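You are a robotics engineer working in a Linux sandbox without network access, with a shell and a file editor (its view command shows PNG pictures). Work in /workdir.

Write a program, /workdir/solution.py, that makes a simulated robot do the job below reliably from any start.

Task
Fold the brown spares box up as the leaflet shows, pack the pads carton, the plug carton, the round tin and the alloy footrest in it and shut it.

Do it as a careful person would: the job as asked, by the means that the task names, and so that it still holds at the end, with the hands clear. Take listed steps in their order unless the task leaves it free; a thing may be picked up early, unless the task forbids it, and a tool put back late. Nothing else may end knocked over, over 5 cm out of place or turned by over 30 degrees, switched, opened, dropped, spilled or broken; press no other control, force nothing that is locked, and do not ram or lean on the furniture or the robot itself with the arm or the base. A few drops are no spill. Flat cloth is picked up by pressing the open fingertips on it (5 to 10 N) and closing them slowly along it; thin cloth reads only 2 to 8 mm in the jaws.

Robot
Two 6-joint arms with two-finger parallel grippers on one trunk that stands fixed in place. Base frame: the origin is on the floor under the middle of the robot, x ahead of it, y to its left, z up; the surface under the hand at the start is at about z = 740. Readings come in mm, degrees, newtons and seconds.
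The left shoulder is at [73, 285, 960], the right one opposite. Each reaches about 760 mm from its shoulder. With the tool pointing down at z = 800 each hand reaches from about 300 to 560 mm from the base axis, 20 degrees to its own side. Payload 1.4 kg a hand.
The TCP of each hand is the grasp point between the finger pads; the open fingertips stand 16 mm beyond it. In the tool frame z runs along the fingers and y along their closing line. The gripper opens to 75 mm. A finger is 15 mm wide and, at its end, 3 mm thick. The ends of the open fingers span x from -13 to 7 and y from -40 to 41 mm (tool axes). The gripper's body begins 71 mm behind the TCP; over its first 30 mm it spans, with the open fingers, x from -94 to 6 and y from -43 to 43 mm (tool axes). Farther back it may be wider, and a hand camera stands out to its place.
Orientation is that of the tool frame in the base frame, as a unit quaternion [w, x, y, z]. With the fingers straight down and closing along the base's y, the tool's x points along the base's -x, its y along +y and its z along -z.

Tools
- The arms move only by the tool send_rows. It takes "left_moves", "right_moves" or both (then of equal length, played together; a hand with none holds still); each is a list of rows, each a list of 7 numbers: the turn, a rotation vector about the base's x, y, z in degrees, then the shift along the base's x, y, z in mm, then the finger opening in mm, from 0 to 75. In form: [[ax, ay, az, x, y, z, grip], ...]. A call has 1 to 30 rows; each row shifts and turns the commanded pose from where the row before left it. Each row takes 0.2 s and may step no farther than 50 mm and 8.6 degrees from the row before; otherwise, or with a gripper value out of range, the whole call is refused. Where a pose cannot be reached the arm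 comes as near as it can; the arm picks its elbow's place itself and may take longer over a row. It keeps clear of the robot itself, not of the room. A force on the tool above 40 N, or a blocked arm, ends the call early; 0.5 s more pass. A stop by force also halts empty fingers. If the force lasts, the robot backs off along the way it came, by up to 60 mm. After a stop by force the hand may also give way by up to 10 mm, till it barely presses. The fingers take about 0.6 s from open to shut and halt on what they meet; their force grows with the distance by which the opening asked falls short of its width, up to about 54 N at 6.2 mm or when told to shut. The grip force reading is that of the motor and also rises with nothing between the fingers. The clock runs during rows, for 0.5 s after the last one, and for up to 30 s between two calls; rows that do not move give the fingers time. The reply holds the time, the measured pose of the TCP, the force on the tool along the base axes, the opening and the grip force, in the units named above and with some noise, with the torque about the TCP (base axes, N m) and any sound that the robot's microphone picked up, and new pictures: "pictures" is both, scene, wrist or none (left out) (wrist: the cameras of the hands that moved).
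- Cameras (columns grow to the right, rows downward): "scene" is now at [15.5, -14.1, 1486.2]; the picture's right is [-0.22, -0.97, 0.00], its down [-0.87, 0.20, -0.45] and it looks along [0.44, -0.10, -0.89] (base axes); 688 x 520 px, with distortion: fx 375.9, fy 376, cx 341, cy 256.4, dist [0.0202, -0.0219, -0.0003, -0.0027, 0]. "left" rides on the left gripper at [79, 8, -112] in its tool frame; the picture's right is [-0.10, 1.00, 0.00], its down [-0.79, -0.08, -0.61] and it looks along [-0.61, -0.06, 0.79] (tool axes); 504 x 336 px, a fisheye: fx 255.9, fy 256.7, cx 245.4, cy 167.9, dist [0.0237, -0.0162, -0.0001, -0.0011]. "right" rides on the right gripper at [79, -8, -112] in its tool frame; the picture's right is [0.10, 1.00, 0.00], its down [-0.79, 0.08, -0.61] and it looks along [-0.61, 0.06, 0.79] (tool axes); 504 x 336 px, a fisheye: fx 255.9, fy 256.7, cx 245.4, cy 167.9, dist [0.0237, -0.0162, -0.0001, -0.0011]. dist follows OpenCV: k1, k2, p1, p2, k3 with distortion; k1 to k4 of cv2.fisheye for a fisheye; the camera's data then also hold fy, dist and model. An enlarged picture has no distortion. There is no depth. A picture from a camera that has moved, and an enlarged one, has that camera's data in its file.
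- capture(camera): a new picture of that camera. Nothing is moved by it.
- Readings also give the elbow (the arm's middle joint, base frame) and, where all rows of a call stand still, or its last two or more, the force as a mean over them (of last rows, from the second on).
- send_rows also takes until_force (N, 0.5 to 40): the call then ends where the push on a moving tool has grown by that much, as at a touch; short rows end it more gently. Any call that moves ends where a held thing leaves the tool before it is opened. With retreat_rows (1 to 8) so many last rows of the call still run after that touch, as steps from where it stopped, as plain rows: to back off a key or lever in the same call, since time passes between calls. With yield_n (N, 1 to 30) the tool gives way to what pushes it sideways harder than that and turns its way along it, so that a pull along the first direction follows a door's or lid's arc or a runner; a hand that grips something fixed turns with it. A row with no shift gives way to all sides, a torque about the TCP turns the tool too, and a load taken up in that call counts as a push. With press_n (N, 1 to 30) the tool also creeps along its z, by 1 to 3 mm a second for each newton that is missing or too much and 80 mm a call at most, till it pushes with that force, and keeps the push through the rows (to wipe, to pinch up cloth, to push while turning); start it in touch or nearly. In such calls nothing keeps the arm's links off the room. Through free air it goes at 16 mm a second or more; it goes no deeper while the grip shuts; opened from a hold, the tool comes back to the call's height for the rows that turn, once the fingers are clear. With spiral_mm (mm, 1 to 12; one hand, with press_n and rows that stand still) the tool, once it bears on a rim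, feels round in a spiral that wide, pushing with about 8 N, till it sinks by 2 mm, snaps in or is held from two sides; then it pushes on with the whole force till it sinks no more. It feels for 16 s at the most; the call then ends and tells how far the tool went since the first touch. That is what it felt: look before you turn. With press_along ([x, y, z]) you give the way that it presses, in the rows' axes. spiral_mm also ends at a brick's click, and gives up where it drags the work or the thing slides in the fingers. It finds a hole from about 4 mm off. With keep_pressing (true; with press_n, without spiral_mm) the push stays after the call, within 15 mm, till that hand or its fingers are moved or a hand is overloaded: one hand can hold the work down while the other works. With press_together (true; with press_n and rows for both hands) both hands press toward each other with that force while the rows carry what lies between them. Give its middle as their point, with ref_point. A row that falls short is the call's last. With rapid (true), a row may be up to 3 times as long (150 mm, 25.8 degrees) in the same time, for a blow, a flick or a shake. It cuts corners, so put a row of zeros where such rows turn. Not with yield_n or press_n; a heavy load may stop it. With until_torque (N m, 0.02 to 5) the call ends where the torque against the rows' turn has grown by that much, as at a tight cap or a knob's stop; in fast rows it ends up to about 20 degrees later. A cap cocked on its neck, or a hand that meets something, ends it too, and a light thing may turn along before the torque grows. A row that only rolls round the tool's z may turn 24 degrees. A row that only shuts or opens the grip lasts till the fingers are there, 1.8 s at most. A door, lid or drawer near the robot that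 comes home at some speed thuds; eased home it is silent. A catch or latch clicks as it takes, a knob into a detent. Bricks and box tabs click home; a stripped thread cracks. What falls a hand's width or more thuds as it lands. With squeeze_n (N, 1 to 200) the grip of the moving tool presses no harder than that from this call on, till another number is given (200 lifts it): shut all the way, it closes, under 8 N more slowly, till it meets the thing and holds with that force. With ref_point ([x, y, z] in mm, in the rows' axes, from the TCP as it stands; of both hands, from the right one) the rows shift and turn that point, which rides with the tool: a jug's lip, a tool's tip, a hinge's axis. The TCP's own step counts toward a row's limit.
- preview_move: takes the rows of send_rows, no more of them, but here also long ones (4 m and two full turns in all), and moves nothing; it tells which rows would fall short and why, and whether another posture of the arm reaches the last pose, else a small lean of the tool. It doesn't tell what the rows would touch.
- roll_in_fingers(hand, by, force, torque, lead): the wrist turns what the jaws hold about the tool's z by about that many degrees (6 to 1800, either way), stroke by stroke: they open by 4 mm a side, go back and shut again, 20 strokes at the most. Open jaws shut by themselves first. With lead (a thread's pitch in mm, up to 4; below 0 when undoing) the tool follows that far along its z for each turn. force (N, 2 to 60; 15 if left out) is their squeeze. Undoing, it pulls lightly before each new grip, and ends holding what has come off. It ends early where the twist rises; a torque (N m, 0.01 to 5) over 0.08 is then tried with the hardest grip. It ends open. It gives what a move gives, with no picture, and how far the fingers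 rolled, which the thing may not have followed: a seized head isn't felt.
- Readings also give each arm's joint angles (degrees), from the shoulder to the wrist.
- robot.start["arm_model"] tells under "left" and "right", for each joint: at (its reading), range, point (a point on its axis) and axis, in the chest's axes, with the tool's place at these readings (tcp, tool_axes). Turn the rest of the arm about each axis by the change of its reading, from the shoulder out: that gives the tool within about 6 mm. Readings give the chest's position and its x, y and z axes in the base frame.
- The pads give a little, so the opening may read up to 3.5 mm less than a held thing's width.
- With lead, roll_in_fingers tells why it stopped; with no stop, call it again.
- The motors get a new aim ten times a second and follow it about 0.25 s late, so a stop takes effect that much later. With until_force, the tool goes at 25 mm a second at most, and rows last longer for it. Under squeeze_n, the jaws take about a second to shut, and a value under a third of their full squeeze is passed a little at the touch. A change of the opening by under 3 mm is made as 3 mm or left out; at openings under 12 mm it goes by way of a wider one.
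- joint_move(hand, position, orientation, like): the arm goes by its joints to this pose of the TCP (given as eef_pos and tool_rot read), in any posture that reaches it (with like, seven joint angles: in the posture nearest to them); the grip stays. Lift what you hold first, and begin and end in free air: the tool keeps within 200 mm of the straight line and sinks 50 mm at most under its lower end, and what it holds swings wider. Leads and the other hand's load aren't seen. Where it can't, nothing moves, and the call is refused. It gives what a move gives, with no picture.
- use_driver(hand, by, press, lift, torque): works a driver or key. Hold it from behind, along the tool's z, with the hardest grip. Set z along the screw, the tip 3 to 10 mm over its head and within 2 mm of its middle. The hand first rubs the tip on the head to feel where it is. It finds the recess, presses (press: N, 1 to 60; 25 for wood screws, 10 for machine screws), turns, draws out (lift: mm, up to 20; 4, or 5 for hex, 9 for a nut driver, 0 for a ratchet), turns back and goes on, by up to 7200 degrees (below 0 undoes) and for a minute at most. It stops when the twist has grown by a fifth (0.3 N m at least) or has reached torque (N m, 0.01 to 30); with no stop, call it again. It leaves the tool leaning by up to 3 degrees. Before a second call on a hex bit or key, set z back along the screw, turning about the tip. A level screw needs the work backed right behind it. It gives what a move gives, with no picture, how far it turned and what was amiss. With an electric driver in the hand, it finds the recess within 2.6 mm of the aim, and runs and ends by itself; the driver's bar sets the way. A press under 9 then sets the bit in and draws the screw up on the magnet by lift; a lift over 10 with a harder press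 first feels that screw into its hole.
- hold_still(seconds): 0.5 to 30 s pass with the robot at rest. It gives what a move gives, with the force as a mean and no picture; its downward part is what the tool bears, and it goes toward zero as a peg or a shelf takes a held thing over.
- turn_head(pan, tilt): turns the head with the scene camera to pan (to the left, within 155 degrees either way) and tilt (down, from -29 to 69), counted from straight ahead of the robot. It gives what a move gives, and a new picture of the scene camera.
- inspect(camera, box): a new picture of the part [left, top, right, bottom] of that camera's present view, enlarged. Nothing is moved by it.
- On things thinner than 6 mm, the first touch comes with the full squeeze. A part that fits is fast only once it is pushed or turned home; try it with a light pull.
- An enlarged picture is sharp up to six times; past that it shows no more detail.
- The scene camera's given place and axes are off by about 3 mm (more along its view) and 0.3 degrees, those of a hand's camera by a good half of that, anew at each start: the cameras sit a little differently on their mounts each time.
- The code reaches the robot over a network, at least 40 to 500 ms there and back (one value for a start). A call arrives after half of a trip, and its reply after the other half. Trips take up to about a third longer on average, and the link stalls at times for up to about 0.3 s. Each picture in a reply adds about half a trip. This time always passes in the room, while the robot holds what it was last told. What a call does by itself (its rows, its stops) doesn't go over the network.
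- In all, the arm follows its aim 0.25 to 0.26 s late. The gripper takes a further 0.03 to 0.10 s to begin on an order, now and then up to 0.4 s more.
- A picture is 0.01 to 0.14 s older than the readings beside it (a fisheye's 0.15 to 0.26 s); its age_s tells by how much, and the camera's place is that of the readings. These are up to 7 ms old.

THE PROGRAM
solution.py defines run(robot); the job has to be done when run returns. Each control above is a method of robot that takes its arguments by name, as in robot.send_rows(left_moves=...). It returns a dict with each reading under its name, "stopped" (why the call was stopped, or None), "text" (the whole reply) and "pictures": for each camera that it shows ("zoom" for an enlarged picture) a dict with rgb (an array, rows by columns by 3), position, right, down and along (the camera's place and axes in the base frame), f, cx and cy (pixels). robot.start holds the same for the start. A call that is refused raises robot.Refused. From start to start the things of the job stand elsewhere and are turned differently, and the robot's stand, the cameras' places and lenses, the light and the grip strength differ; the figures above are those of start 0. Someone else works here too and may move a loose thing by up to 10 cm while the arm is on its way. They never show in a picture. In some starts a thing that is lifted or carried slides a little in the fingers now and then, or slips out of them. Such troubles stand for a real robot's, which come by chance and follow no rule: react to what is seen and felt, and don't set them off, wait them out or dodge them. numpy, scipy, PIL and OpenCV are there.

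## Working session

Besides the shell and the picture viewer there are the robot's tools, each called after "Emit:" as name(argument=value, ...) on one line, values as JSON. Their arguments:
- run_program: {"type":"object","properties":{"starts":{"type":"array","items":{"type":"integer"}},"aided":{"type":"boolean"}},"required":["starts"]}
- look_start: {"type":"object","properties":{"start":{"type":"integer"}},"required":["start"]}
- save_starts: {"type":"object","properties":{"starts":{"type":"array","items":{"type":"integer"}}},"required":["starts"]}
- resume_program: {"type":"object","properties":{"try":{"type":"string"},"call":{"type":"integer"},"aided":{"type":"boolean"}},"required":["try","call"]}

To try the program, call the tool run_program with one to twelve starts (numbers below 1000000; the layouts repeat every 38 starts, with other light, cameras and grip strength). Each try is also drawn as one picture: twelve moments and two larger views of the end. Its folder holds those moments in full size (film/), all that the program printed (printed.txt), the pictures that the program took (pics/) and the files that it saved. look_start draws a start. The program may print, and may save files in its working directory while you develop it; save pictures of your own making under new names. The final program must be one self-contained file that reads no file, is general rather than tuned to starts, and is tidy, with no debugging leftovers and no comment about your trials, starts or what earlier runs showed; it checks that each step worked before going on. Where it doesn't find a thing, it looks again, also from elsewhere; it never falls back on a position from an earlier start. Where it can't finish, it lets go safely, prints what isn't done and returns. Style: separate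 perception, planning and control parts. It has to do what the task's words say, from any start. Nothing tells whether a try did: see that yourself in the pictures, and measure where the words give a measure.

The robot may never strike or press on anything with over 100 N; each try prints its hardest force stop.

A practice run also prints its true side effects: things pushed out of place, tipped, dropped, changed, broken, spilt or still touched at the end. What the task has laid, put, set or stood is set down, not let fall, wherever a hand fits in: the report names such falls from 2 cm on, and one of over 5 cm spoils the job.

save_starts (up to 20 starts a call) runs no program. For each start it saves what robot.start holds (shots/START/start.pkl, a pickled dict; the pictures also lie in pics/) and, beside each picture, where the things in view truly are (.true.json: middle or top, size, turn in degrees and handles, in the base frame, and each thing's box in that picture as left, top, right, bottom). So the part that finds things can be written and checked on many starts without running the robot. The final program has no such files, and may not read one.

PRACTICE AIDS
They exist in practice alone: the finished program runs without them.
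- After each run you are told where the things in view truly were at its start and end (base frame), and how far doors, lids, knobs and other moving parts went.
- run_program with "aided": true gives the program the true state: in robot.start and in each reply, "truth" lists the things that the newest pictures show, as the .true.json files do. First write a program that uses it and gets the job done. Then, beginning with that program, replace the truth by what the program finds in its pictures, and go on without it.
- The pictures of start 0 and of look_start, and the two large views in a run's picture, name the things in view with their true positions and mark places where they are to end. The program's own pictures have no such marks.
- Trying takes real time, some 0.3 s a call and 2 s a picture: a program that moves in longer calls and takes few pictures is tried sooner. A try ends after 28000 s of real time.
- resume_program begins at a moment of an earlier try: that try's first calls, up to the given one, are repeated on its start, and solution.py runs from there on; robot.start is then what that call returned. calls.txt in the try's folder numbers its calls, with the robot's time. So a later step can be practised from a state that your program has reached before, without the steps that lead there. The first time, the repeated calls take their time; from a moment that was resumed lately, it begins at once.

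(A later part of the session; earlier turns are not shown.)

```bash
cd /workdir && ls && wc -l lib/*.py exp/*.py tmp/*.py && cat lib/a_geom.py
```

```text
__pycache__
exp
lib
pics
runs
shots
solution.py
start0
tmp
  238 lib/a_geom.py
   82 lib/b_model.py
  188 lib/c_vision.py
  212 lib/d_control.py
   86 lib/e_eyes.py
   36 exp/cal.py
   40 exp/cal2.py
   79 exp/common.py
   29 exp/e1.py
   13 tmp/an3.py
   31 tmp/an_cal.py
   32 tmp/an_cal2.py
   22 tmp/dev.py
   53 tmp/fake.py
   20 tmp/kin.py
   11 tmp/mont.py
   26 tmp/ortho.py
 1198 total
import cv2
import numpy as np
from scipy.spatial import ConvexHull
from scipy.spatial.transform import Rotation

# ======================================================================
# Geometry: frames, arm kinematics, cameras (mm and degrees throughout)
# ======================================================================

TABLE_Z = 740.0
X, Y, Z = np.eye(3)


def vec(*values):
    return np.array(values, float)


def unit(v):
    return np.asarray(v, float) / np.linalg.norm(v)


def wrap(angle):
    return (angle + 180.0) % 360.0 - 180.0


def sind(angle):
    return np.sin(np.radians(angle))


def cosd(angle):
    return np.cos(np.radians(angle))


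def turn(axis, angle=1.0):
    """Rotation matrix of the rotation vector axis * angle."""
    return cv2.Rodrigues(np.radians(np.asarray(axis, float) * angle))[0]


def rotvec(matrix):
    return Rotation.from_matrix(matrix).as_rotvec(degrees=True)


def frame(rot=None, pos=(0, 0, 0)):
    pose = np.eye(4)
    if rot is not None:
        pose[:3, :3] = rot
    pose[:3, 3] = pos
    return pose


def inverse(pose):
    return frame(pose[:3, :3].T, -pose[:3, :3].T @ pose[:3, 3])


def apply(pose, points):
    return np.asarray(points, float) @ pose[:3, :3].T + pose[:3, 3]


def about(point, axis, angle):
    """The rigid motion that turns about a line."""
    rot = turn(axis, angle)
    return frame(rot, np.asarray(point, float) - rot @ np.asarray(point, float))


def blend(a, b, share):
    rot = turn(rotvec(b[:3, :3] @ a[:3, :3].T), share) @ a[:3, :3]
    return frame(rot, a[:3, 3] + share * (b[:3, 3] - a[:3, 3]))


def distance(a, b):
    """Shift and turn between two poses."""
    return np.linalg.norm(b[:3, 3] - a[:3, 3]), np.linalg.norm(rotvec(b[:3, :3] @ a[:3, :3].T))


class Kinematics:
    """Closed-form model of one arm, built from the robot's own description."""

    JOINTS = (0, 1, 3, 4, 5, 6)
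    HOME = vec(0, 0, 90, 0, 90, 0)

    def __init__(self, model, chest):
        points = [vec(*model["point"][j]) + chest for j in self.JOINTS]
        axes = [unit(model["axis"][j]) for j in self.JOINTS]
        tool = frame(np.array(model["tool_axes"], float).T, vec(*model["tcp"]) + chest)
        for n, j in enumerate(self.JOINTS):
            motion = about(points[n], axes[n], self.HOME[n] - model["at"][j])
            for k in range(n + 1, 6):
                points[k], axes[k] = apply(motion, points[k]), motion[:3, :3] @ axes[k]
            tool = motion @ tool
        self.points, self.axes = np.array(points), np.round(axes)
        self.tool = frame(np.round(tool[:3, :3]), tool[:3, 3])
        self.limits = np.array([model["range"][j] for j in self.JOINTS], float)
        self.base = self.points[0]
        self.wrist = vec(self.points[4][0], self.base[1], self.points[5][2])
        self.wrist_in_tool = apply(inverse(self.tool), self.wrist)

    def links(self, q):
        motions, motion = [], np.eye(4)
        for point, axis, angle in zip(self.points, self.axes, q - self.HOME):
            motion = motion @ about(point, axis, angle)
            motions.append(motion)
        return motions

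    def forward(self, q):
        return self.links(q)[-1] @ self.tool

    def jacobian(self, q):
        """Tool shift (mm) and turn (degrees) per degree of each joint."""
        motions = self.links(q)
        tcp = (motions[-1] @ self.tool)[:3, 3]
        columns = []
        for motion, point, axis in zip(motions, self.points, self.axes):
            axis = motion[:3, :3] @ axis
            columns.append(np.r_[np.radians(np.cross(axis, tcp - apply(motion, point))), axis])
        return np.array(columns).T

    def solve(self, pose):
        """Elbow-up joint angles for a tool pose, and the margin to the nearest limit (below 0: out of reach)."""
        wrist = apply(pose, self.wrist_in_tool) - self.base
        yaw = np.degrees(np.arctan2(wrist[1], wrist[0]))
        rot = turn(Z, -yaw) @ pose[:3, :3]
        side = np.degrees(np.arcsin(np.clip(rot[1, 2], -1, 1)))
        pitch = wrap(np.degrees(np.arctan2(-rot[2, 2], rot[0, 2])) - 45) + 45
        roll = (turn(Y, pitch) @ turn(Z, side)).T @ rot @ self.tool[:3, :3].T
        roll = np.degrees(np.arctan2(roll[2, 1], roll[1, 1]))
        shoulder = self.points[1] - self.base
        upper, fore = self.points[2] - self.points[1], self.points[3] - self.points[2]
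        link = self.wrist[0] - self.points[3][0]
        out = np.hypot(wrist[0], wrist[1]) - link * cosd(pitch) - shoulder[0]
        up = wrist[2] + link * sind(pitch) - shoulder[2]
        a, b, c = upper[2], np.hypot(fore[0], fore[2]), np.hypot(out, up)
        reach = min(c, a + b - 1e-3)
        bend = np.degrees(np.arccos(np.clip((reach ** 2 - a * a - b * b) / (2 * a * b), -1, 1)))
        q2 = np.degrees(np.arctan2(out, up) - np.arctan2(b * sind(bend), a + b * cosd(bend)))
        q3 = bend + np.degrees(np.arctan2(fore[2], fore[0]))
        q = vec(yaw * self.axes[0][2], q2, q3, wrap(pitch - q2 - q3 + 90),
                90 + side * self.axes[4][2], roll * self.axes[5][0])
        margin = min((q - self.limits[:, 0]).min(), (self.limits[:, 1] - q).min(), (a + b - c) / 2)
        return q, margin


class View:
    """A picture with its camera; pose is the camera's frame (right, down, along) in the world."""

    def __init__(self, data):
        self.rgb = np.asarray(data["rgb"])
        axes = np.array([data["right"], data["down"], data["along"]], float).T
        self.given = frame(Rotation.from_matrix(axes).as_matrix(), data["position"])
        self.pose = self.given
        self.focal = vec(data["f"], data.get("fy", data["f"]))
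        self.centre = vec(data["cx"], data["cy"])
        self.model = data.get("model")
        self.dist = np.asarray(data.get("dist", np.zeros(5)), float)
        self.size = vec(self.rgb.shape[1], self.rgb.shape[0])

    def project(self, points, pose=None):
        local = apply(inverse(self.pose if pose is None else pose), points)
        x, y, z = local[..., 0], local[..., 1], local[..., 2]
        k = self.dist
        if self.model == "fisheye":
            radius = np.maximum(np.hypot(x, y), 1e-9)
            t = np.arctan2(radius, z)
            t2 = np.minimum(t, 1.4) ** 2
            scale = t * (1 + t2 * (k[0] + t2 * (k[1] + t2 * (k[2] + t2 * k[3])))) / radius
            a, b = x * scale, y * scale
        else:
            z = np.maximum(z, 1.0)
            a, b = x / z, y / z
            r2 = np.minimum(a * a + b * b, 2.5)
            gain = 1 + r2 * (k[0] + r2 * (k[1] + r2 * k[4]))
            a, b = (a * gain + 2 * k[2] * a * b + k[3] * (r2 + 2 * a * a),
                    b * gain + k[2] * (r2 + 2 * b * b) + 2 * k[3] * a * b)
        return np.stack([a, b], -1) * self.focal + self.centre

    def rays(self, pixels):
        """Unit directions in the world of the given pixels."""
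        flat = ((np.asarray(pixels, float) - self.centre) / self.focal).reshape(-1, 1, 2)
        if self.model == "fisheye":
            flat = cv2.fisheye.undistortPoints(flat, np.eye(3), self.dist[:4])
        else:
            flat = cv2.undistortPoints(flat, np.eye(3), self.dist)
        rays = np.c_[flat.reshape(-1, 2), np.ones(len(flat))] @ self.pose[:3, :3].T
        return rays / np.linalg.norm(rays, axis=1, keepdims=True)

    def inside(self, pixels, border=0):
        ok = np.all((pixels >= border) & (pixels <= self.size - 1 - border), axis=-1)
        if self.model == "fisheye":
            ok &= np.linalg.norm((pixels - self.centre) / self.focal, axis=-1) < 1.03
        return ok

    def sample(self, image, pixels):
        pixels = np.asarray(pixels, np.float32)
        shape = pixels.shape[:-1]
        grid = pixels.reshape(-1, shape[-1], 2)
        values = cv2.remap(image, grid[..., 0].copy(), grid[..., 1].copy(), cv2.INTER_LINEAR,
                           borderMode=cv2.BORDER_REPLICATE)
        return values.reshape(shape + image.shape[2:])


def corners(xs, ys, zs):
    return [(x, y, z) for x in xs for y in ys for z in zs]


def hand_parts(opening):
    """The hand as convex point sets in the tool frame: two fingers, body, wrist, camera."""
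    fingers = []
    for s in (-1, 1):
        inner = s * opening / 2
        fingers.append(corners((-3, 6), (inner, inner + 3 * s), (16,))
                       + corners((-60, 8), (inner, inner + 22 * s), (-55,))
                       + corners((-92, 8), (inner, inner + 22 * s), (-71,)))
    return [np.array(part, float) for part in fingers + [
        corners((-94, 8), (-52, 52), (-66, -101)),
        corners((-78, -10), (-34, 34), (-101, -200)),
        corners((68, 102), (-22, 22), (-108, -142))]]


def hidden_by(hulls, points, eye, margin):
    """Which points lie behind any of the convex point sets, as seen from the eye."""
    hidden = np.zeros(len(points), bool)
    for hull in hulls:
        planes = ConvexHull(hull).equations
        start = planes[:, :3] @ eye + planes[:, 3] - margin
        rate = (points - eye) @ planes[:, :3].T
        share = -start / np.where(np.abs(rate) < 1e-9, 1e-9, rate)
        enter = np.where(rate < 0, share, 0).max(1)
        leave = np.where(rate >= 0, share, 1).min(1)
        hidden |= enter < np.minimum(leave, 1)
    return hidden


def arm_parts(kin, q):
    """Upper arm, forearm and wrist motors as convex point sets in the world."""
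    motions, p = kin.links(q), kin.points
    parts = ((1, p[1], corners((-38, 38), (-42, 42), (-30, 300))),
             (2, p[2], corners((-35,), (-42, 42), (-35, 95)) + corners((280,), (-38, 38), (25, 95))),
             (3, p[3], corners((-35, 105), (-38, 38), (-35, 90))))
    return [apply(motions[link], origin + np.array(points, float)) for link, origin, points in parts]
```

```bash
cd /workdir && cat lib/b_model.py lib/c_vision.py
```

```text
# ======================================================================
# The blank. Box frame: origin under the floor's middle, y towards the lid
# ======================================================================

CARD = 2.8


class Panel:
    """A rigid panel of the flat blank; a positive fold lifts it off the bench."""

    def __init__(self, parent, outline, outward=(0, 0), offset=0.0, creases=()):
        self.parent = parent
        self.outline = np.array(outline, float)
        self.outward = vec(*outward, 0)
        self.hinge = self.outward * offset + Z * CARD / 2
        self.axis = np.cross(self.outward, Z)
        self.creases = creases


def symmetric(half):
    return list(half) + [(-x, y) for x, y in reversed(half)]


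def make_panels():
    """Each outline's last edge is its own crease; creases lists the edges that join other panels."""
    panels = {
        "floor": Panel(None, symmetric([(91.5, -86.6), (91.5, 86.6)]), creases=(0, 1, 2)),
        "front": Panel("floor", symmetric([(91.5, -86.6), (91.5, -89.5), (93.2, -95), (93.2, -139.7)]),
                       (0, -1), 86.6, (3,)),
        "top": Panel("front", symmetric([(89.2, -139.7), (89.0, -146.4)]), (0, -1), 139.7, (1,)),
        "inner": Panel("top", symmetric([(89.0, -146.4), (86.6, -197.3), (68.8, -197.3), (66.8, -200.2),
                                         (35.2, -200.2), (33.2, -197.3)]), (0, -1), 146.4),
        "back": Panel("floor", symmetric([(91.5, 86.6), (91.5, 139.6)]), (0, 1), 86.6, (1,)),
        "lid": Panel("back", symmetric([(87.4, 139.6), (87.4, 145.7), (87.4, 294.5), (87.4, 302.0)]),
                     (0, 1), 139.6, (1, 3, 5)),
        "flap": Panel("lid", symmetric([(82.3, 302.0), (70.8, 346.0)]), (0, 1), 302.0),
    }
    for name, s in (("near", -1), ("far", 1)):
        panels[name] = Panel("floor", [(s * 91.5, -83.3), (s * 144.4, -83.3), (s * 144.4, 83.3), (s * 91.5, 83.3)],
                             (s, 0), 91.5, (0, 2))
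        for end, e in (("front", -1), ("back", 1)):
            ear = [(94.6, 83.3), (94.6, 142.8), (132.5, 142.8), (142.3, 123.4), (142.3, 83.3)]
            panels[name + "_" + end] = Panel(name, [(s * x, e * y) for x, y in ear], (0, e), 83.3)
        wing = [(87.4, 145.7), (96, 147.5), (106, 154), (114.5, 163.5), (122.5, 176.5), (132, 195), (132, 276),
                (87.4, 294.5)]
        panels[name + "_wing"] = Panel("lid", [(s * x, y) for x, y in wing], (s, 0), 87.4)
    return panels


PANELS = make_panels()
SLOTS = [np.array([(s * 32.7, -77.5), (s * 69, -77.5), (s * 69, -82.2), (s * 32.7, -82.2)], float) for s in (-1, 1)]


class Box:
    """Where the blank lies (x, y, yaw) and how far each crease is folded."""

    def __init__(self, x, y, yaw, **folds):
        self.state = dict({name: 0.0 for name in PANELS}, x=x, y=y, yaw=yaw, z=0.0, roll=0.0, pitch=0.0)
        self.state.update(folds)

    def changed(self, **values):
        return Box(**dict(self.state, **values))

    def __getitem__(self, key):
        return self.state[key]

    @property
    def pose(self):
        s = self.state
        return frame(turn(Z, s["yaw"]) @ turn(vec(s["roll"], s["pitch"], 0)), (s["x"], s["y"], TABLE_Z + s["z"]))

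    def frames(self):
        """For each panel the motion from the flat blank's coordinates into the world."""
        frames = {}
        for name, panel in PANELS.items():
            if panel.parent is None:
                frames[name] = self.pose
            else:
                frames[name] = frames[panel.parent] @ about(panel.hinge, panel.axis, self.state[name])
        return frames


# ======================================================================
# Perception: the box
# ======================================================================

def in_polygon(points, polygon):
    x, y = points[:, :1], points[:, 1:2]
    a, b = polygon, np.roll(polygon, -1, 0)
    dy = np.where(b[:, 1] == a[:, 1], 1e-9, b[:, 1] - a[:, 1])
    crossing = ((a[:, 1] > y) != (b[:, 1] > y)) & (x < a[:, 0] + (y - a[:, 1]) * (b[:, 0] - a[:, 0]) / dy)
    return crossing.sum(1) % 2 == 1


def cut_edges(spacing=4.0):
    """Points along the blank's cut edges: panel, place and outward normal."""
    rows = []
    loops = [(n, p.outline, set(p.creases) | {len(p.outline) - 1}, 1) for n, p in enumerate(PANELS.values())]
    loops += [(0, slot, set(), -1) for slot in SLOTS]
    for n, loop, skip, sense in loops:
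        for k, (a, b) in enumerate(zip(loop, np.roll(loop, -1, 0))):
            length = np.linalg.norm(b - a)
            if k in skip or length < 7:
                continue
            normal = vec(b[1] - a[1], a[0] - b[0]) / length
            if in_polygon(np.array([(a + b) / 2 + 0.1 * normal]), loop)[0]:
                normal = -normal
            for s in np.linspace(2.5, length - 2.5, int(length / spacing)):
                rows.append([n, *(a + (b - a) * s / length), *(sense * normal)])
    rows = np.array(rows)
    return rows[:, 0].astype(int), rows[:, 1:3], rows[:, 3:5]


EDGE_PANEL, EDGE_POINT, EDGE_NORMAL = cut_edges()


def cast(frames, eye, points):
    """For rays from the eye through the points: the first panel met (-1: none) and how far along (1: at the point)."""
    nearest, which = np.full(len(points), np.inf), np.full(len(points), -1)
    for n, (name, panel) in enumerate(PANELS.items()):
        back = inverse(frames[name])
        start, ends = apply(back, eye), apply(back, points)
        level = CARD if start[2] > CARD / 2 else 0.0
        share = (level - start[2]) / np.where(ends[:, 2] == start[2], 1e-9, ends[:, 2] - start[2])
        hits = start[:2] + share[:, None] * (ends[:, :2] - start[:2])
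        met = (share > 0) & (share < nearest) & in_polygon(hits, panel.outline)
        if panel.parent is None:
            met &= ~(in_polygon(hits, SLOTS[0]) | in_polygon(hits, SLOTS[1]))
        nearest[met], which[met] = share[met], n
    return which, nearest


def brownness(rgb):
    """High on the card, low on the bench, the robot and the leaflet."""
    r, g, b = cv2.split(cv2.GaussianBlur(rgb.astype(np.float32), (0, 0), 0.6))
    return (r - b) + 0.35 * g


def card_mask(rgb):
    r, g, b = cv2.split(cv2.GaussianBlur(rgb.astype(np.float32), (0, 0), 0.8))
    total = r + g + b + 20
    warm = (r - b) / total
    warm -= np.median(warm)
    return (warm > 0.055) & (g > 0.66 * r) & (g < 1.02 * r) & (b > 0.3 * g) & (total > 110)


def top_view(view, image, x_range, y_range, z, scale):
    """The picture laid onto a level plane: rows along x, columns along y, scale px per mm."""
    xs, ys = np.meshgrid(np.arange(*x_range, 1 / scale), np.arange(*y_range, 1 / scale), indexing="ij")
    pixels = view.project(np.stack([xs, ys, np.full_like(xs, z)], -1))
    return view.sample(image, pixels), view.inside(pixels)


PLATE_SHADOW = 200.0


def find_blank(view):
    """Match the flat blank's outline at every turn. Returns the Box and the share of it that looks like card."""
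    scale, x0, y0, half = 0.25, -300.0, -800.0, 100
    card, seen = top_view(view, card_mask(view.rgb).astype(np.float32), (x0, 1200), (y0, 1200), TABLE_Z + CARD, scale)
    seen[:int((PLATE_SHADOW - x0) * scale)] = False
    evidence = np.where(seen, 1.6 * card - 0.6, 0).astype(np.float32)
    best = None
    for yaw in np.arange(-180, 180, 2.0):
        shape = np.zeros((2 * half + 1, 2 * half + 1), np.float32)
        for panel in PANELS.values():
            corners = (panel.outline @ turn(Z, yaw)[:2, :2].T * scale + half)[:, ::-1]
            cv2.fillPoly(shape, [np.round(corners * 16).astype(np.int32)], 1.0, shift=4)
        rim = cv2.dilate(shape, np.ones((7, 7))) - shape
        scores = cv2.matchTemplate(evidence, shape - rim, cv2.TM_CCORR)
        _, score, _, (col, row) = cv2.minMaxLoc(scores)
        if best is None or score > best[0]:
            patch = np.s_[row:row + 2 * half + 1, col:col + 2 * half + 1]
            share = (card[patch] * seen[patch] * shape).sum() / shape.sum()
            best = score, Box(x0 + (row + half) / scale, y0 + (col + half) / scale, yaw), share
    return best[1:]


class Fit:
    """Fits the box's cut edges to a picture. free: the box's unknowns with their spreads;
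    camera: the spreads (mm, degrees) of the camera's own pose, if that is unknown too."""

    def __init__(self, view, box, free=None, camera=None, blocked=None, pivot=None):
        self.view, self.start, self.blocked = view, box, blocked
        self.names = list(free or {})
        spreads = [free[name] for name in self.names]
        self.spreads = vec(*spreads, *(np.repeat(camera, 3) if camera else ()))
        self.values = np.zeros(len(self.spreads))
        self.pivot = view.pose[:3, 3] if pivot is None else pivot
        self.image = brownness(view.rgb)
        self.support, self.count, self.errors = 0.0, 0, self.spreads

    def unpack(self, values):
        box = self.start.changed(**{n: self.start[n] + v for n, v in zip(self.names, values)})
        rest = values[len(self.names):]
        if len(rest) == 0:
            return box, self.view.pose
        return box, frame(pos=rest[:3]) @ about(self.pivot, rest[3:], 1.0) @ self.view.pose

    @staticmethod
    def place(box, panels, points):
        frames = np.array(list(box.frames().values()))[panels]
        return np.einsum("nij,nj->ni", frames[:, :3, :3], points) + frames[:, :3, 3]

    def outline(self, box, camera):
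        """The edge points that show against the bench: panel, place on the blank, pixel, and normal in the picture."""
        frames, eye = box.frames(), camera[:3, 3]
        above = vec(*[apply(inverse(f), eye)[2] > CARD / 2 for f in frames.values()])
        local = np.c_[EDGE_POINT, CARD * above[EDGE_PANEL]]
        outward = np.c_[EDGE_NORMAL, np.zeros(len(local))]
        points = self.place(box, EDGE_PANEL, local)
        pixels = self.view.project(points, camera)
        along = self.view.project(self.place(box, EDGE_PANEL, local + np.cross(outward, Z)), camera) - pixels
        across = self.view.project(self.place(box, EDGE_PANEL, local + outward), camera) - pixels
        normals = along[:, ::-1] * (1, -1) / np.maximum(np.linalg.norm(along, axis=1, keepdims=True), 1e-6)
        width = (normals * across).sum(1)
        normals *= np.sign(width)[:, None]
        ok = self.view.inside(pixels, 4) & (np.abs(width) > 0.25 * np.linalg.norm(along, axis=1))
        ok &= cast(frames, eye, self.place(box, EDGE_PANEL, local - outward))[0] == EDGE_PANEL
        for step in (1.0, 4.0):
            ok &= cast(frames, eye, self.place(box, EDGE_PANEL, local + step * outward))[0] < 0
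        if self.blocked is not None:
            ok &= ~self.blocked(points, eye)
        return EDGE_PANEL[ok], local[ok], pixels[ok], normals[ok]

    def search(self, pixels, normals, reach):
        """Along each normal, the offset of the best step from card to bench, and its strength."""
        steps = np.arange(-reach - 2, reach + 2.01, 0.5)
        profile = self.view.sample(self.image, pixels[:, None] + steps[None, :, None] * normals[:, None])
        fall = profile[:, :-4] - profile[:, 4:]
        offsets = steps[2:-2]
        best = np.argmax((fall * np.exp(-0.5 * (offsets / (1.2 * reach)) ** 2))[:, 1:-1], axis=1) + 1
        rows = np.arange(len(best))
        left, mid, right = fall[rows, best - 1], fall[rows, best], fall[rows, best + 1]
        shift = np.clip((left - right) / np.minimum(2 * (left - 2 * mid + right), -1e-6), -1, 1)
        return offsets[best] + 0.5 * shift, mid

    def run(self, reach):
        """Refine, starting with a search of reach pixels to either side."""
        while True:
            box, camera = self.unpack(self.values)
            panels, local, pixels, normals = self.outline(box, camera)
            if len(panels) < 8:
                self.support, self.count = 0.0, 0
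                break
            offsets, strength = self.search(pixels, normals, reach)
            strong = strength > max(6.0, 0.25 * np.percentile(strength, 80))
            slopes = []
            for nudge in 0.05 * np.eye(len(self.values)):
                other, eye = self.unpack(self.values + nudge)
                slopes.append(((self.view.project(self.place(other, panels, local), eye) - pixels) * normals).sum(1))
            slopes, step = np.array(slopes).T / 0.05, np.zeros(len(self.values))
            for width in (0.6, 0.35, 0.25, 0.25):
                misses = offsets - slopes @ step
                weights = strong / (1 + (misses / (width * reach)) ** 2) ** 2 / max(1.0, 0.25 * reach) ** 2
                normal = slopes.T @ (weights[:, None] * slopes) + np.diag(self.spreads ** -2.0)
                step = np.linalg.solve(normal, slopes.T @ (weights * offsets) - self.values / self.spreads ** 2)
            self.values = self.values + step
            self.cov = np.linalg.inv(normal)
            self.errors = np.sqrt(np.diag(self.cov))
            self.good = strong & (np.abs(offsets - slopes @ step) < 1.5)
            self.panels, self.pixels = panels, pixels + offsets[:, None] * normals
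            self.support, self.count = self.good.mean(), int(self.good.sum())
            if reach <= 3:
                break
            reach = max(3.0, 0.65 * reach)
        self.box, self.camera = self.unpack(self.values)
        return self
```

```bash
cd /workdir && cat lib/d_control.py lib/e_eyes.py
```

```text
# ======================================================================
# Control: the two arms
# ======================================================================

STIFFNESS = vec(80, 80, 80, 22, 15, 15)
FRICTION_LAG = vec(0.33, 1.1, 0.8, 0.7, 0.55, 0.55)


class Failure(Exception):
    """A step cannot be done or did not work."""


class PoseError:
    """Learns how the true tool pose differs from the one read: joint offsets, sag, play, and the seat of base and hand."""

    SPREADS = np.r_[[1.5] * 6, 0.01, 0.08, 0.12, 0.25, 0.4, 0.2, [0.05] * 6, [2.5] * 3, [0.25] * 3, [6.0] * 3,
                    0.4, 0.6, 0.3]
    TYPICAL = np.r_[[0.0] * 6, 0, 0.03, 0.1, 0.35, 0.4, 0, -0.14, -0.03, 0, 0, -0.13, -0.1, [0.0] * 9, 0, -1.1, 0]
    MASSES = ((1, 1, vec(0, 0, 132), 1.5), (2, 2, vec(122, 0, 55), 1.0), (3, 3, vec(50, 0, 20), 0.5),
              (4, 4, vec(0, 0, -40), 0.4), (5, 4, vec(80, 0, -50), 0.7))

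    def __init__(self, kin):
        self.kin = kin
        self.mean, self.cov = self.TYPICAL.copy(), np.diag(self.SPREADS ** 2)

    def gravity(self, q):
        motions, torques = self.kin.links(q), np.zeros(6)
        for link, origin, offset, mass in self.MASSES:
            centre = apply(motions[link], self.kin.points[origin] + offset)
            for j in range(link + 1):
                axis, arm = motions[j][:3, :3] @ self.kin.axes[j], centre - apply(motions[j], self.kin.points[j])
                torques[j] += (axis[1] * arm[0] - axis[0] * arm[1]) * 9.81e-3 * mass
        return torques

    def basis(self, q, heading):
        jac, tool = self.kin.jacobian(q), self.kin.forward(q)
        swing = np.radians(np.cross(np.eye(3), tool[:3, 3] - self.kin.base)).T
        return np.c_[jac, jac * self.gravity(q), jac * heading, np.kron(np.eye(2), tool[:3, :3]),
                     np.block([[np.eye(3), swing], [np.zeros((3, 3)), np.eye(3)]])]

    def true_pose(self, q, heading):
        """The joints' share of the error is applied exactly, the seats' share to first order."""
        m = self.mean
        tool = self.kin.forward(q + m[:6] + m[6:12] * self.gravity(q) + m[12:18] * heading)
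        return frame(pos=m[24:27]) @ about(self.kin.base, m[27:30], 1.0) @ tool @ frame(turn(m[21:24]), m[18:21])

    def spreads(self, q):
        basis = self.basis(q, np.zeros(6))
        variance = np.diag(basis @ self.cov @ basis.T)
        return np.sqrt(variance[:3].max()) + 1.0, np.sqrt(variance[3:].max()) + 0.3

    def learn(self, q, heading, seen, cov):
        expected, basis = self.true_pose(q, heading), self.basis(q, heading)
        miss = np.r_[seen[:3, 3] - expected[:3, 3], rotvec(seen[:3, :3] @ expected[:3, :3].T)]
        noise = cov + np.diag([0.6 ** 2] * 3 + [0.12 ** 2] * 3)
        gain = self.cov @ basis.T @ np.linalg.inv(basis @ self.cov @ basis.T + noise)
        self.mean = self.mean + gain @ miss
        self.cov = self.cov - gain @ basis @ self.cov
        return miss


def read_pose(reply, name):
    w, x, y, z = reply[name + "_tool_rot"]
    return frame(Rotation.from_quat([x, y, z, w]).as_matrix(), reply[name + "_eef_pos"])


class Arm:
    """One arm's state: what it was told (aim), what it is meant to reach (goal) and where it truly is (pose)."""

    def __init__(self, name, start):
        self.name, self.side = name, 1 if name == "left" else -1
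        self.kin = Kinematics(start["arm_model"][name], vec(*start["chest position"]))
        self.error = PoseError(self.kin)
        self.mount = inverse(read_pose(start, name)) @ View(start["pictures"][name]).given
        self.heading = np.zeros(6)
        self.q = self.kin.solve(read_pose(start, name))[0]
        self.read(start)
        self.grip = float(np.clip(self.opening, 0, 75))
        self.forget_aim()

    def read(self, reply):
        q = self.kin.solve(read_pose(reply, self.name))[0]
        self.heading = np.clip(self.heading + (q - self.q) / 0.4, -1, 1)
        self.q, self.opening = q, reply[self.name + "_opening"]
        self.force = vec(*reply[self.name + "_ft_force"])

    def forget_aim(self):
        """After a stop the robot holds the pose that it has reached."""
        self.aim, self.goal_q, self.goal = self.kin.forward(self.q), self.q, self.pose
        self.lead, self.trim, self.push = np.zeros(6), np.zeros(6), np.zeros(3)

    @property
    def pose(self):
        return self.error.true_pose(self.q, self.heading)

    def joints_for(self, pose):
        """The readings at which the tool truly has this pose."""
        wanted = pose
        for _ in range(3):
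            q, margin = self.kin.solve(wanted)
            wanted = pose @ inverse(self.error.true_pose(q, np.zeros(6))) @ self.kin.forward(q)
        return self.kin.solve(wanted)

    def margin(self, pose):
        return self.joints_for(pose)[1]

    def give(self, q, push):
        """By how many degrees the joints yield while the fingertips push with this force."""
        jac, reach = self.kin.jacobian(q), self.kin.forward(q)[:3, :3] @ (Z * 16)
        torque = np.degrees(jac[:3].T @ push) / 1000 + jac[3:].T @ np.cross(reach, push) / 1000
        return np.degrees(torque / STIFFNESS)

    def rows_to(self, q, grip, push):
        """Rows to the next joint goal, led ahead by the friction's lag and by the yield under the push."""
        self.lead = np.clip(self.lead + (q - self.goal_q) / 0.15, -1, 1)
        self.goal_q, self.grip, self.push = q, grip, push
        command = q + FRICTION_LAG * self.lead + self.trim + self.give(q, push)
        aim = self.kin.forward(np.clip(command, *self.kin.limits.T))
        row = np.r_[rotvec(aim[:3, :3] @ self.aim[:3, :3].T), aim[:3, 3] - self.aim[:3, 3]]
        self.aim = aim
        return row


class Step:
    """A waypoint: true tool pose, finger opening (None: unchanged) and the force that the fingertips push with."""

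    def __init__(self, pose, grip=None, push=(0, 0, 0)):
        self.pose, self.grip, self.push = pose, grip, vec(*push)


class Rig:
    """Sends paths to the robot and keeps both arms' state."""

    def __init__(self, robot):
        self.robot = robot
        self.left, self.right = Arm("left", robot.start), Arm("right", robot.start)
        self.arms = (self.left, self.right)
        self.reply = robot.start

    def other(self, arm):
        return self.right if arm is self.left else self.left

    def take(self, reply):
        self.reply = reply
        for arm in self.arms:
            if arm.name + "_eef_pos" in reply:
                arm.read(reply)
        return reply

    def rows(self, arm, steps, speed):
        """Straight legs between the waypoints, at speed mm a second."""
        rows = []
        for step in steps:
            start, push, grip = arm.goal, arm.push, arm.grip if step.grip is None else step.grip
            shift, angle = distance(start, step.pose)
            count = int(np.ceil(max(shift / (0.2 * speed), angle / min(7.0, 0.08 * speed),
                                    np.linalg.norm(step.push - push) / 4, 0.5)))
            for n in range(1, count + 1):
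                q, margin = arm.joints_for(blend(start, step.pose, n / count))
                if margin < -1:
                    raise Failure("the %s arm cannot reach %s" % (arm.name, np.round(step.pose[:3, 3])))
                rows += self.split(arm.rows_to(q, grip, push + (step.push - push) * n / count), grip)
            arm.goal = step.pose
        return rows

    @staticmethod
    def split(row, grip):
        count = int(max(np.linalg.norm(row[:3]) / 8.5, np.linalg.norm(row[3:]) / 49.0)) + 1
        return [[*map(float, row / count), float(grip)]] * count

    def send(self, plans, **options):
        """plans: the rows of each arm that moves. Returns why the robot stopped early, or None."""
        length = max(len(rows) for rows in plans.values())
        calls = int(np.ceil(length / 30))
        for part in np.array_split(np.arange(length), calls):
            moves = {arm.name + "_moves": [rows[n] if n < len(rows) else [0.0] * 6 + [float(arm.grip)] for n in part]
                     for arm, rows in plans.items()}
            reply = self.take(self.robot.send_rows(**moves, **options))
            if reply["stopped"]:
                for arm in plans:
                    arm.forget_aim()
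                return reply["stopped"]
        return None

    def move(self, arm, *steps, speed=150.0, **options):
        steps = [s if isinstance(s, Step) else Step(s) for s in steps]
        return self.send({arm: self.rows(arm, steps, speed)}, **options)

    def move_both(self, paths, speed=150.0, **options):
        return self.send({arm: self.rows(arm, [s if isinstance(s, Step) else Step(s) for s in steps], speed)
                          for arm, steps in paths.items()}, **options)

    def settle(self, *arms, within=1.2, tries=3):
        """In free air: nudge the joints that friction has left short of their goal."""
        for _ in range(tries):
            plans = {}
            for arm in arms:
                if np.linalg.norm(arm.pose[:3, 3] - arm.goal[:3, 3]) > within:
                    arm.goal_q = arm.joints_for(arm.goal)[0]
                    short = arm.goal_q - arm.q
                    onward = np.sign(short) == np.sign(arm.lead)
                    worth = np.abs(short) > 0.06
                    arm.trim = np.clip(arm.trim + np.where(onward, short, 0.5 * short) * worth, -1.2, 1.2)
                    arm.lead = np.where(worth, np.sign(short), arm.lead)
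                    plans[arm] = self.split(arm.rows_to(arm.goal_q, arm.grip, arm.push), arm.grip)
            if not plans:
                break
            self.send(plans)
        for arm in arms:
            arm.trim = 0.5 * arm.trim


# ======================================================================
# Looking: the cameras, tied to one world frame
# ======================================================================

DOWN = np.diag([-1.0, 1.0, -1.0])


class Eyes:
    """Takes pictures. The world frame is the scene camera's, levelled on the flat blank."""

    def __init__(self, rig):
        self.rig, self.robot = rig, rig.robot
        self.level = np.eye(4)
        self.overview = View(rig.robot.start["pictures"]["scene"])

    def scene(self, reply=None):
        reply = reply or self.robot.capture(camera="scene")
        self.overview = View(reply["pictures"]["scene"])
        self.overview.pose = self.level @ self.overview.given
        return self.overview

    def zoom(self, points, margin=8):
        """An enlarged scene picture that holds the points."""
        self.overview.pose = self.level @ self.overview.given
        pixels = self.overview.project(points)
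        low = np.maximum(pixels.min(0) - margin, 0)
        high = np.minimum(pixels.max(0) + margin, self.overview.size - 1)
        view = View(self.robot.inspect(camera="scene", box=[int(v) for v in (*low, *high)])["pictures"]["zoom"])
        view.pose = self.level @ view.given
        return view

    def wrist(self, arm):
        view = View(self.robot.capture(camera=arm.name)["pictures"][arm.name])
        view.pose = arm.pose @ arm.mount
        return view

    def robot_hulls(self, viewer=None):
        """Convex point sets that cover both arms, without the camera that is looking."""
        hulls = []
        for arm in self.rig.arms:
            parts = hand_parts(arm.opening)
            hulls += [apply(arm.pose, part) for part in (parts[:3] if arm is viewer else parts)]
            if arm is not viewer:
                hulls += arm_parts(arm.kin, arm.q)
        return hulls

    def blocker(self, viewer=None, margin=4.0):
        hulls = self.robot_hulls(viewer)
        fixed = None if viewer is None else (viewer.pose @ viewer.mount)[:3, 3]

        def blocked(points, eye):
            if fixed is not None:
                return hidden_by(hulls, points + fixed - eye, fixed, margin)
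            return hidden_by(hulls, points, eye, margin) | (points[:, 0] < PLATE_SHADOW)
        return blocked

    def level_on(self, box):
        """Take the flat blank as the measure of the bench's height and tilt. Returns the Box."""
        view = self.zoom(box_points(box))
        fit = Fit(view, box, dict(x=10, y=10, yaw=3, z=5, roll=0.3, pitch=0.3), blocked=self.blocker()).run(18)
        if fit.support < 0.7:
            raise Failure("the flat blank is not seen clearly")
        eye, centre = view.pose[:3, 3], fit.box.pose[:3, 3]
        x, y, _ = centre + (centre - eye) * (TABLE_Z - centre[2]) / (centre[2] - eye[2])
        flat = Box(x, y, fit.box["yaw"])
        self.level = flat.pose @ inverse(fit.box.pose) @ self.level
        return flat

    def calibrate(self, arm, box):
        """Learn the arm's pose error from one wrist picture of the box. Returns whether the picture served."""
        view = self.wrist(arm)
        shift, angle = arm.error.spreads(arm.q)
        fit = Fit(view, box, camera=(2 * shift, 2 * angle), blocked=self.blocker(arm), pivot=arm.pose[:3, 3])
        fit.run(min(30.0, 4 + 1.2 * shift + 6 * angle))
        if fit.support < 0.75 or fit.count < 60:
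            return False
        self.miss = arm.error.learn(arm.q, arm.heading, fit.camera @ inverse(arm.mount), fit.cov)
        arm.goal = arm.error.true_pose(arm.goal_q, np.zeros(6))
        return True


def box_points(box, names=PANELS):
    frames = box.frames()
    return np.concatenate([apply(frames[n], np.c_[PANELS[n].outline, np.zeros(len(PANELS[n].outline))]) for n in names])
```

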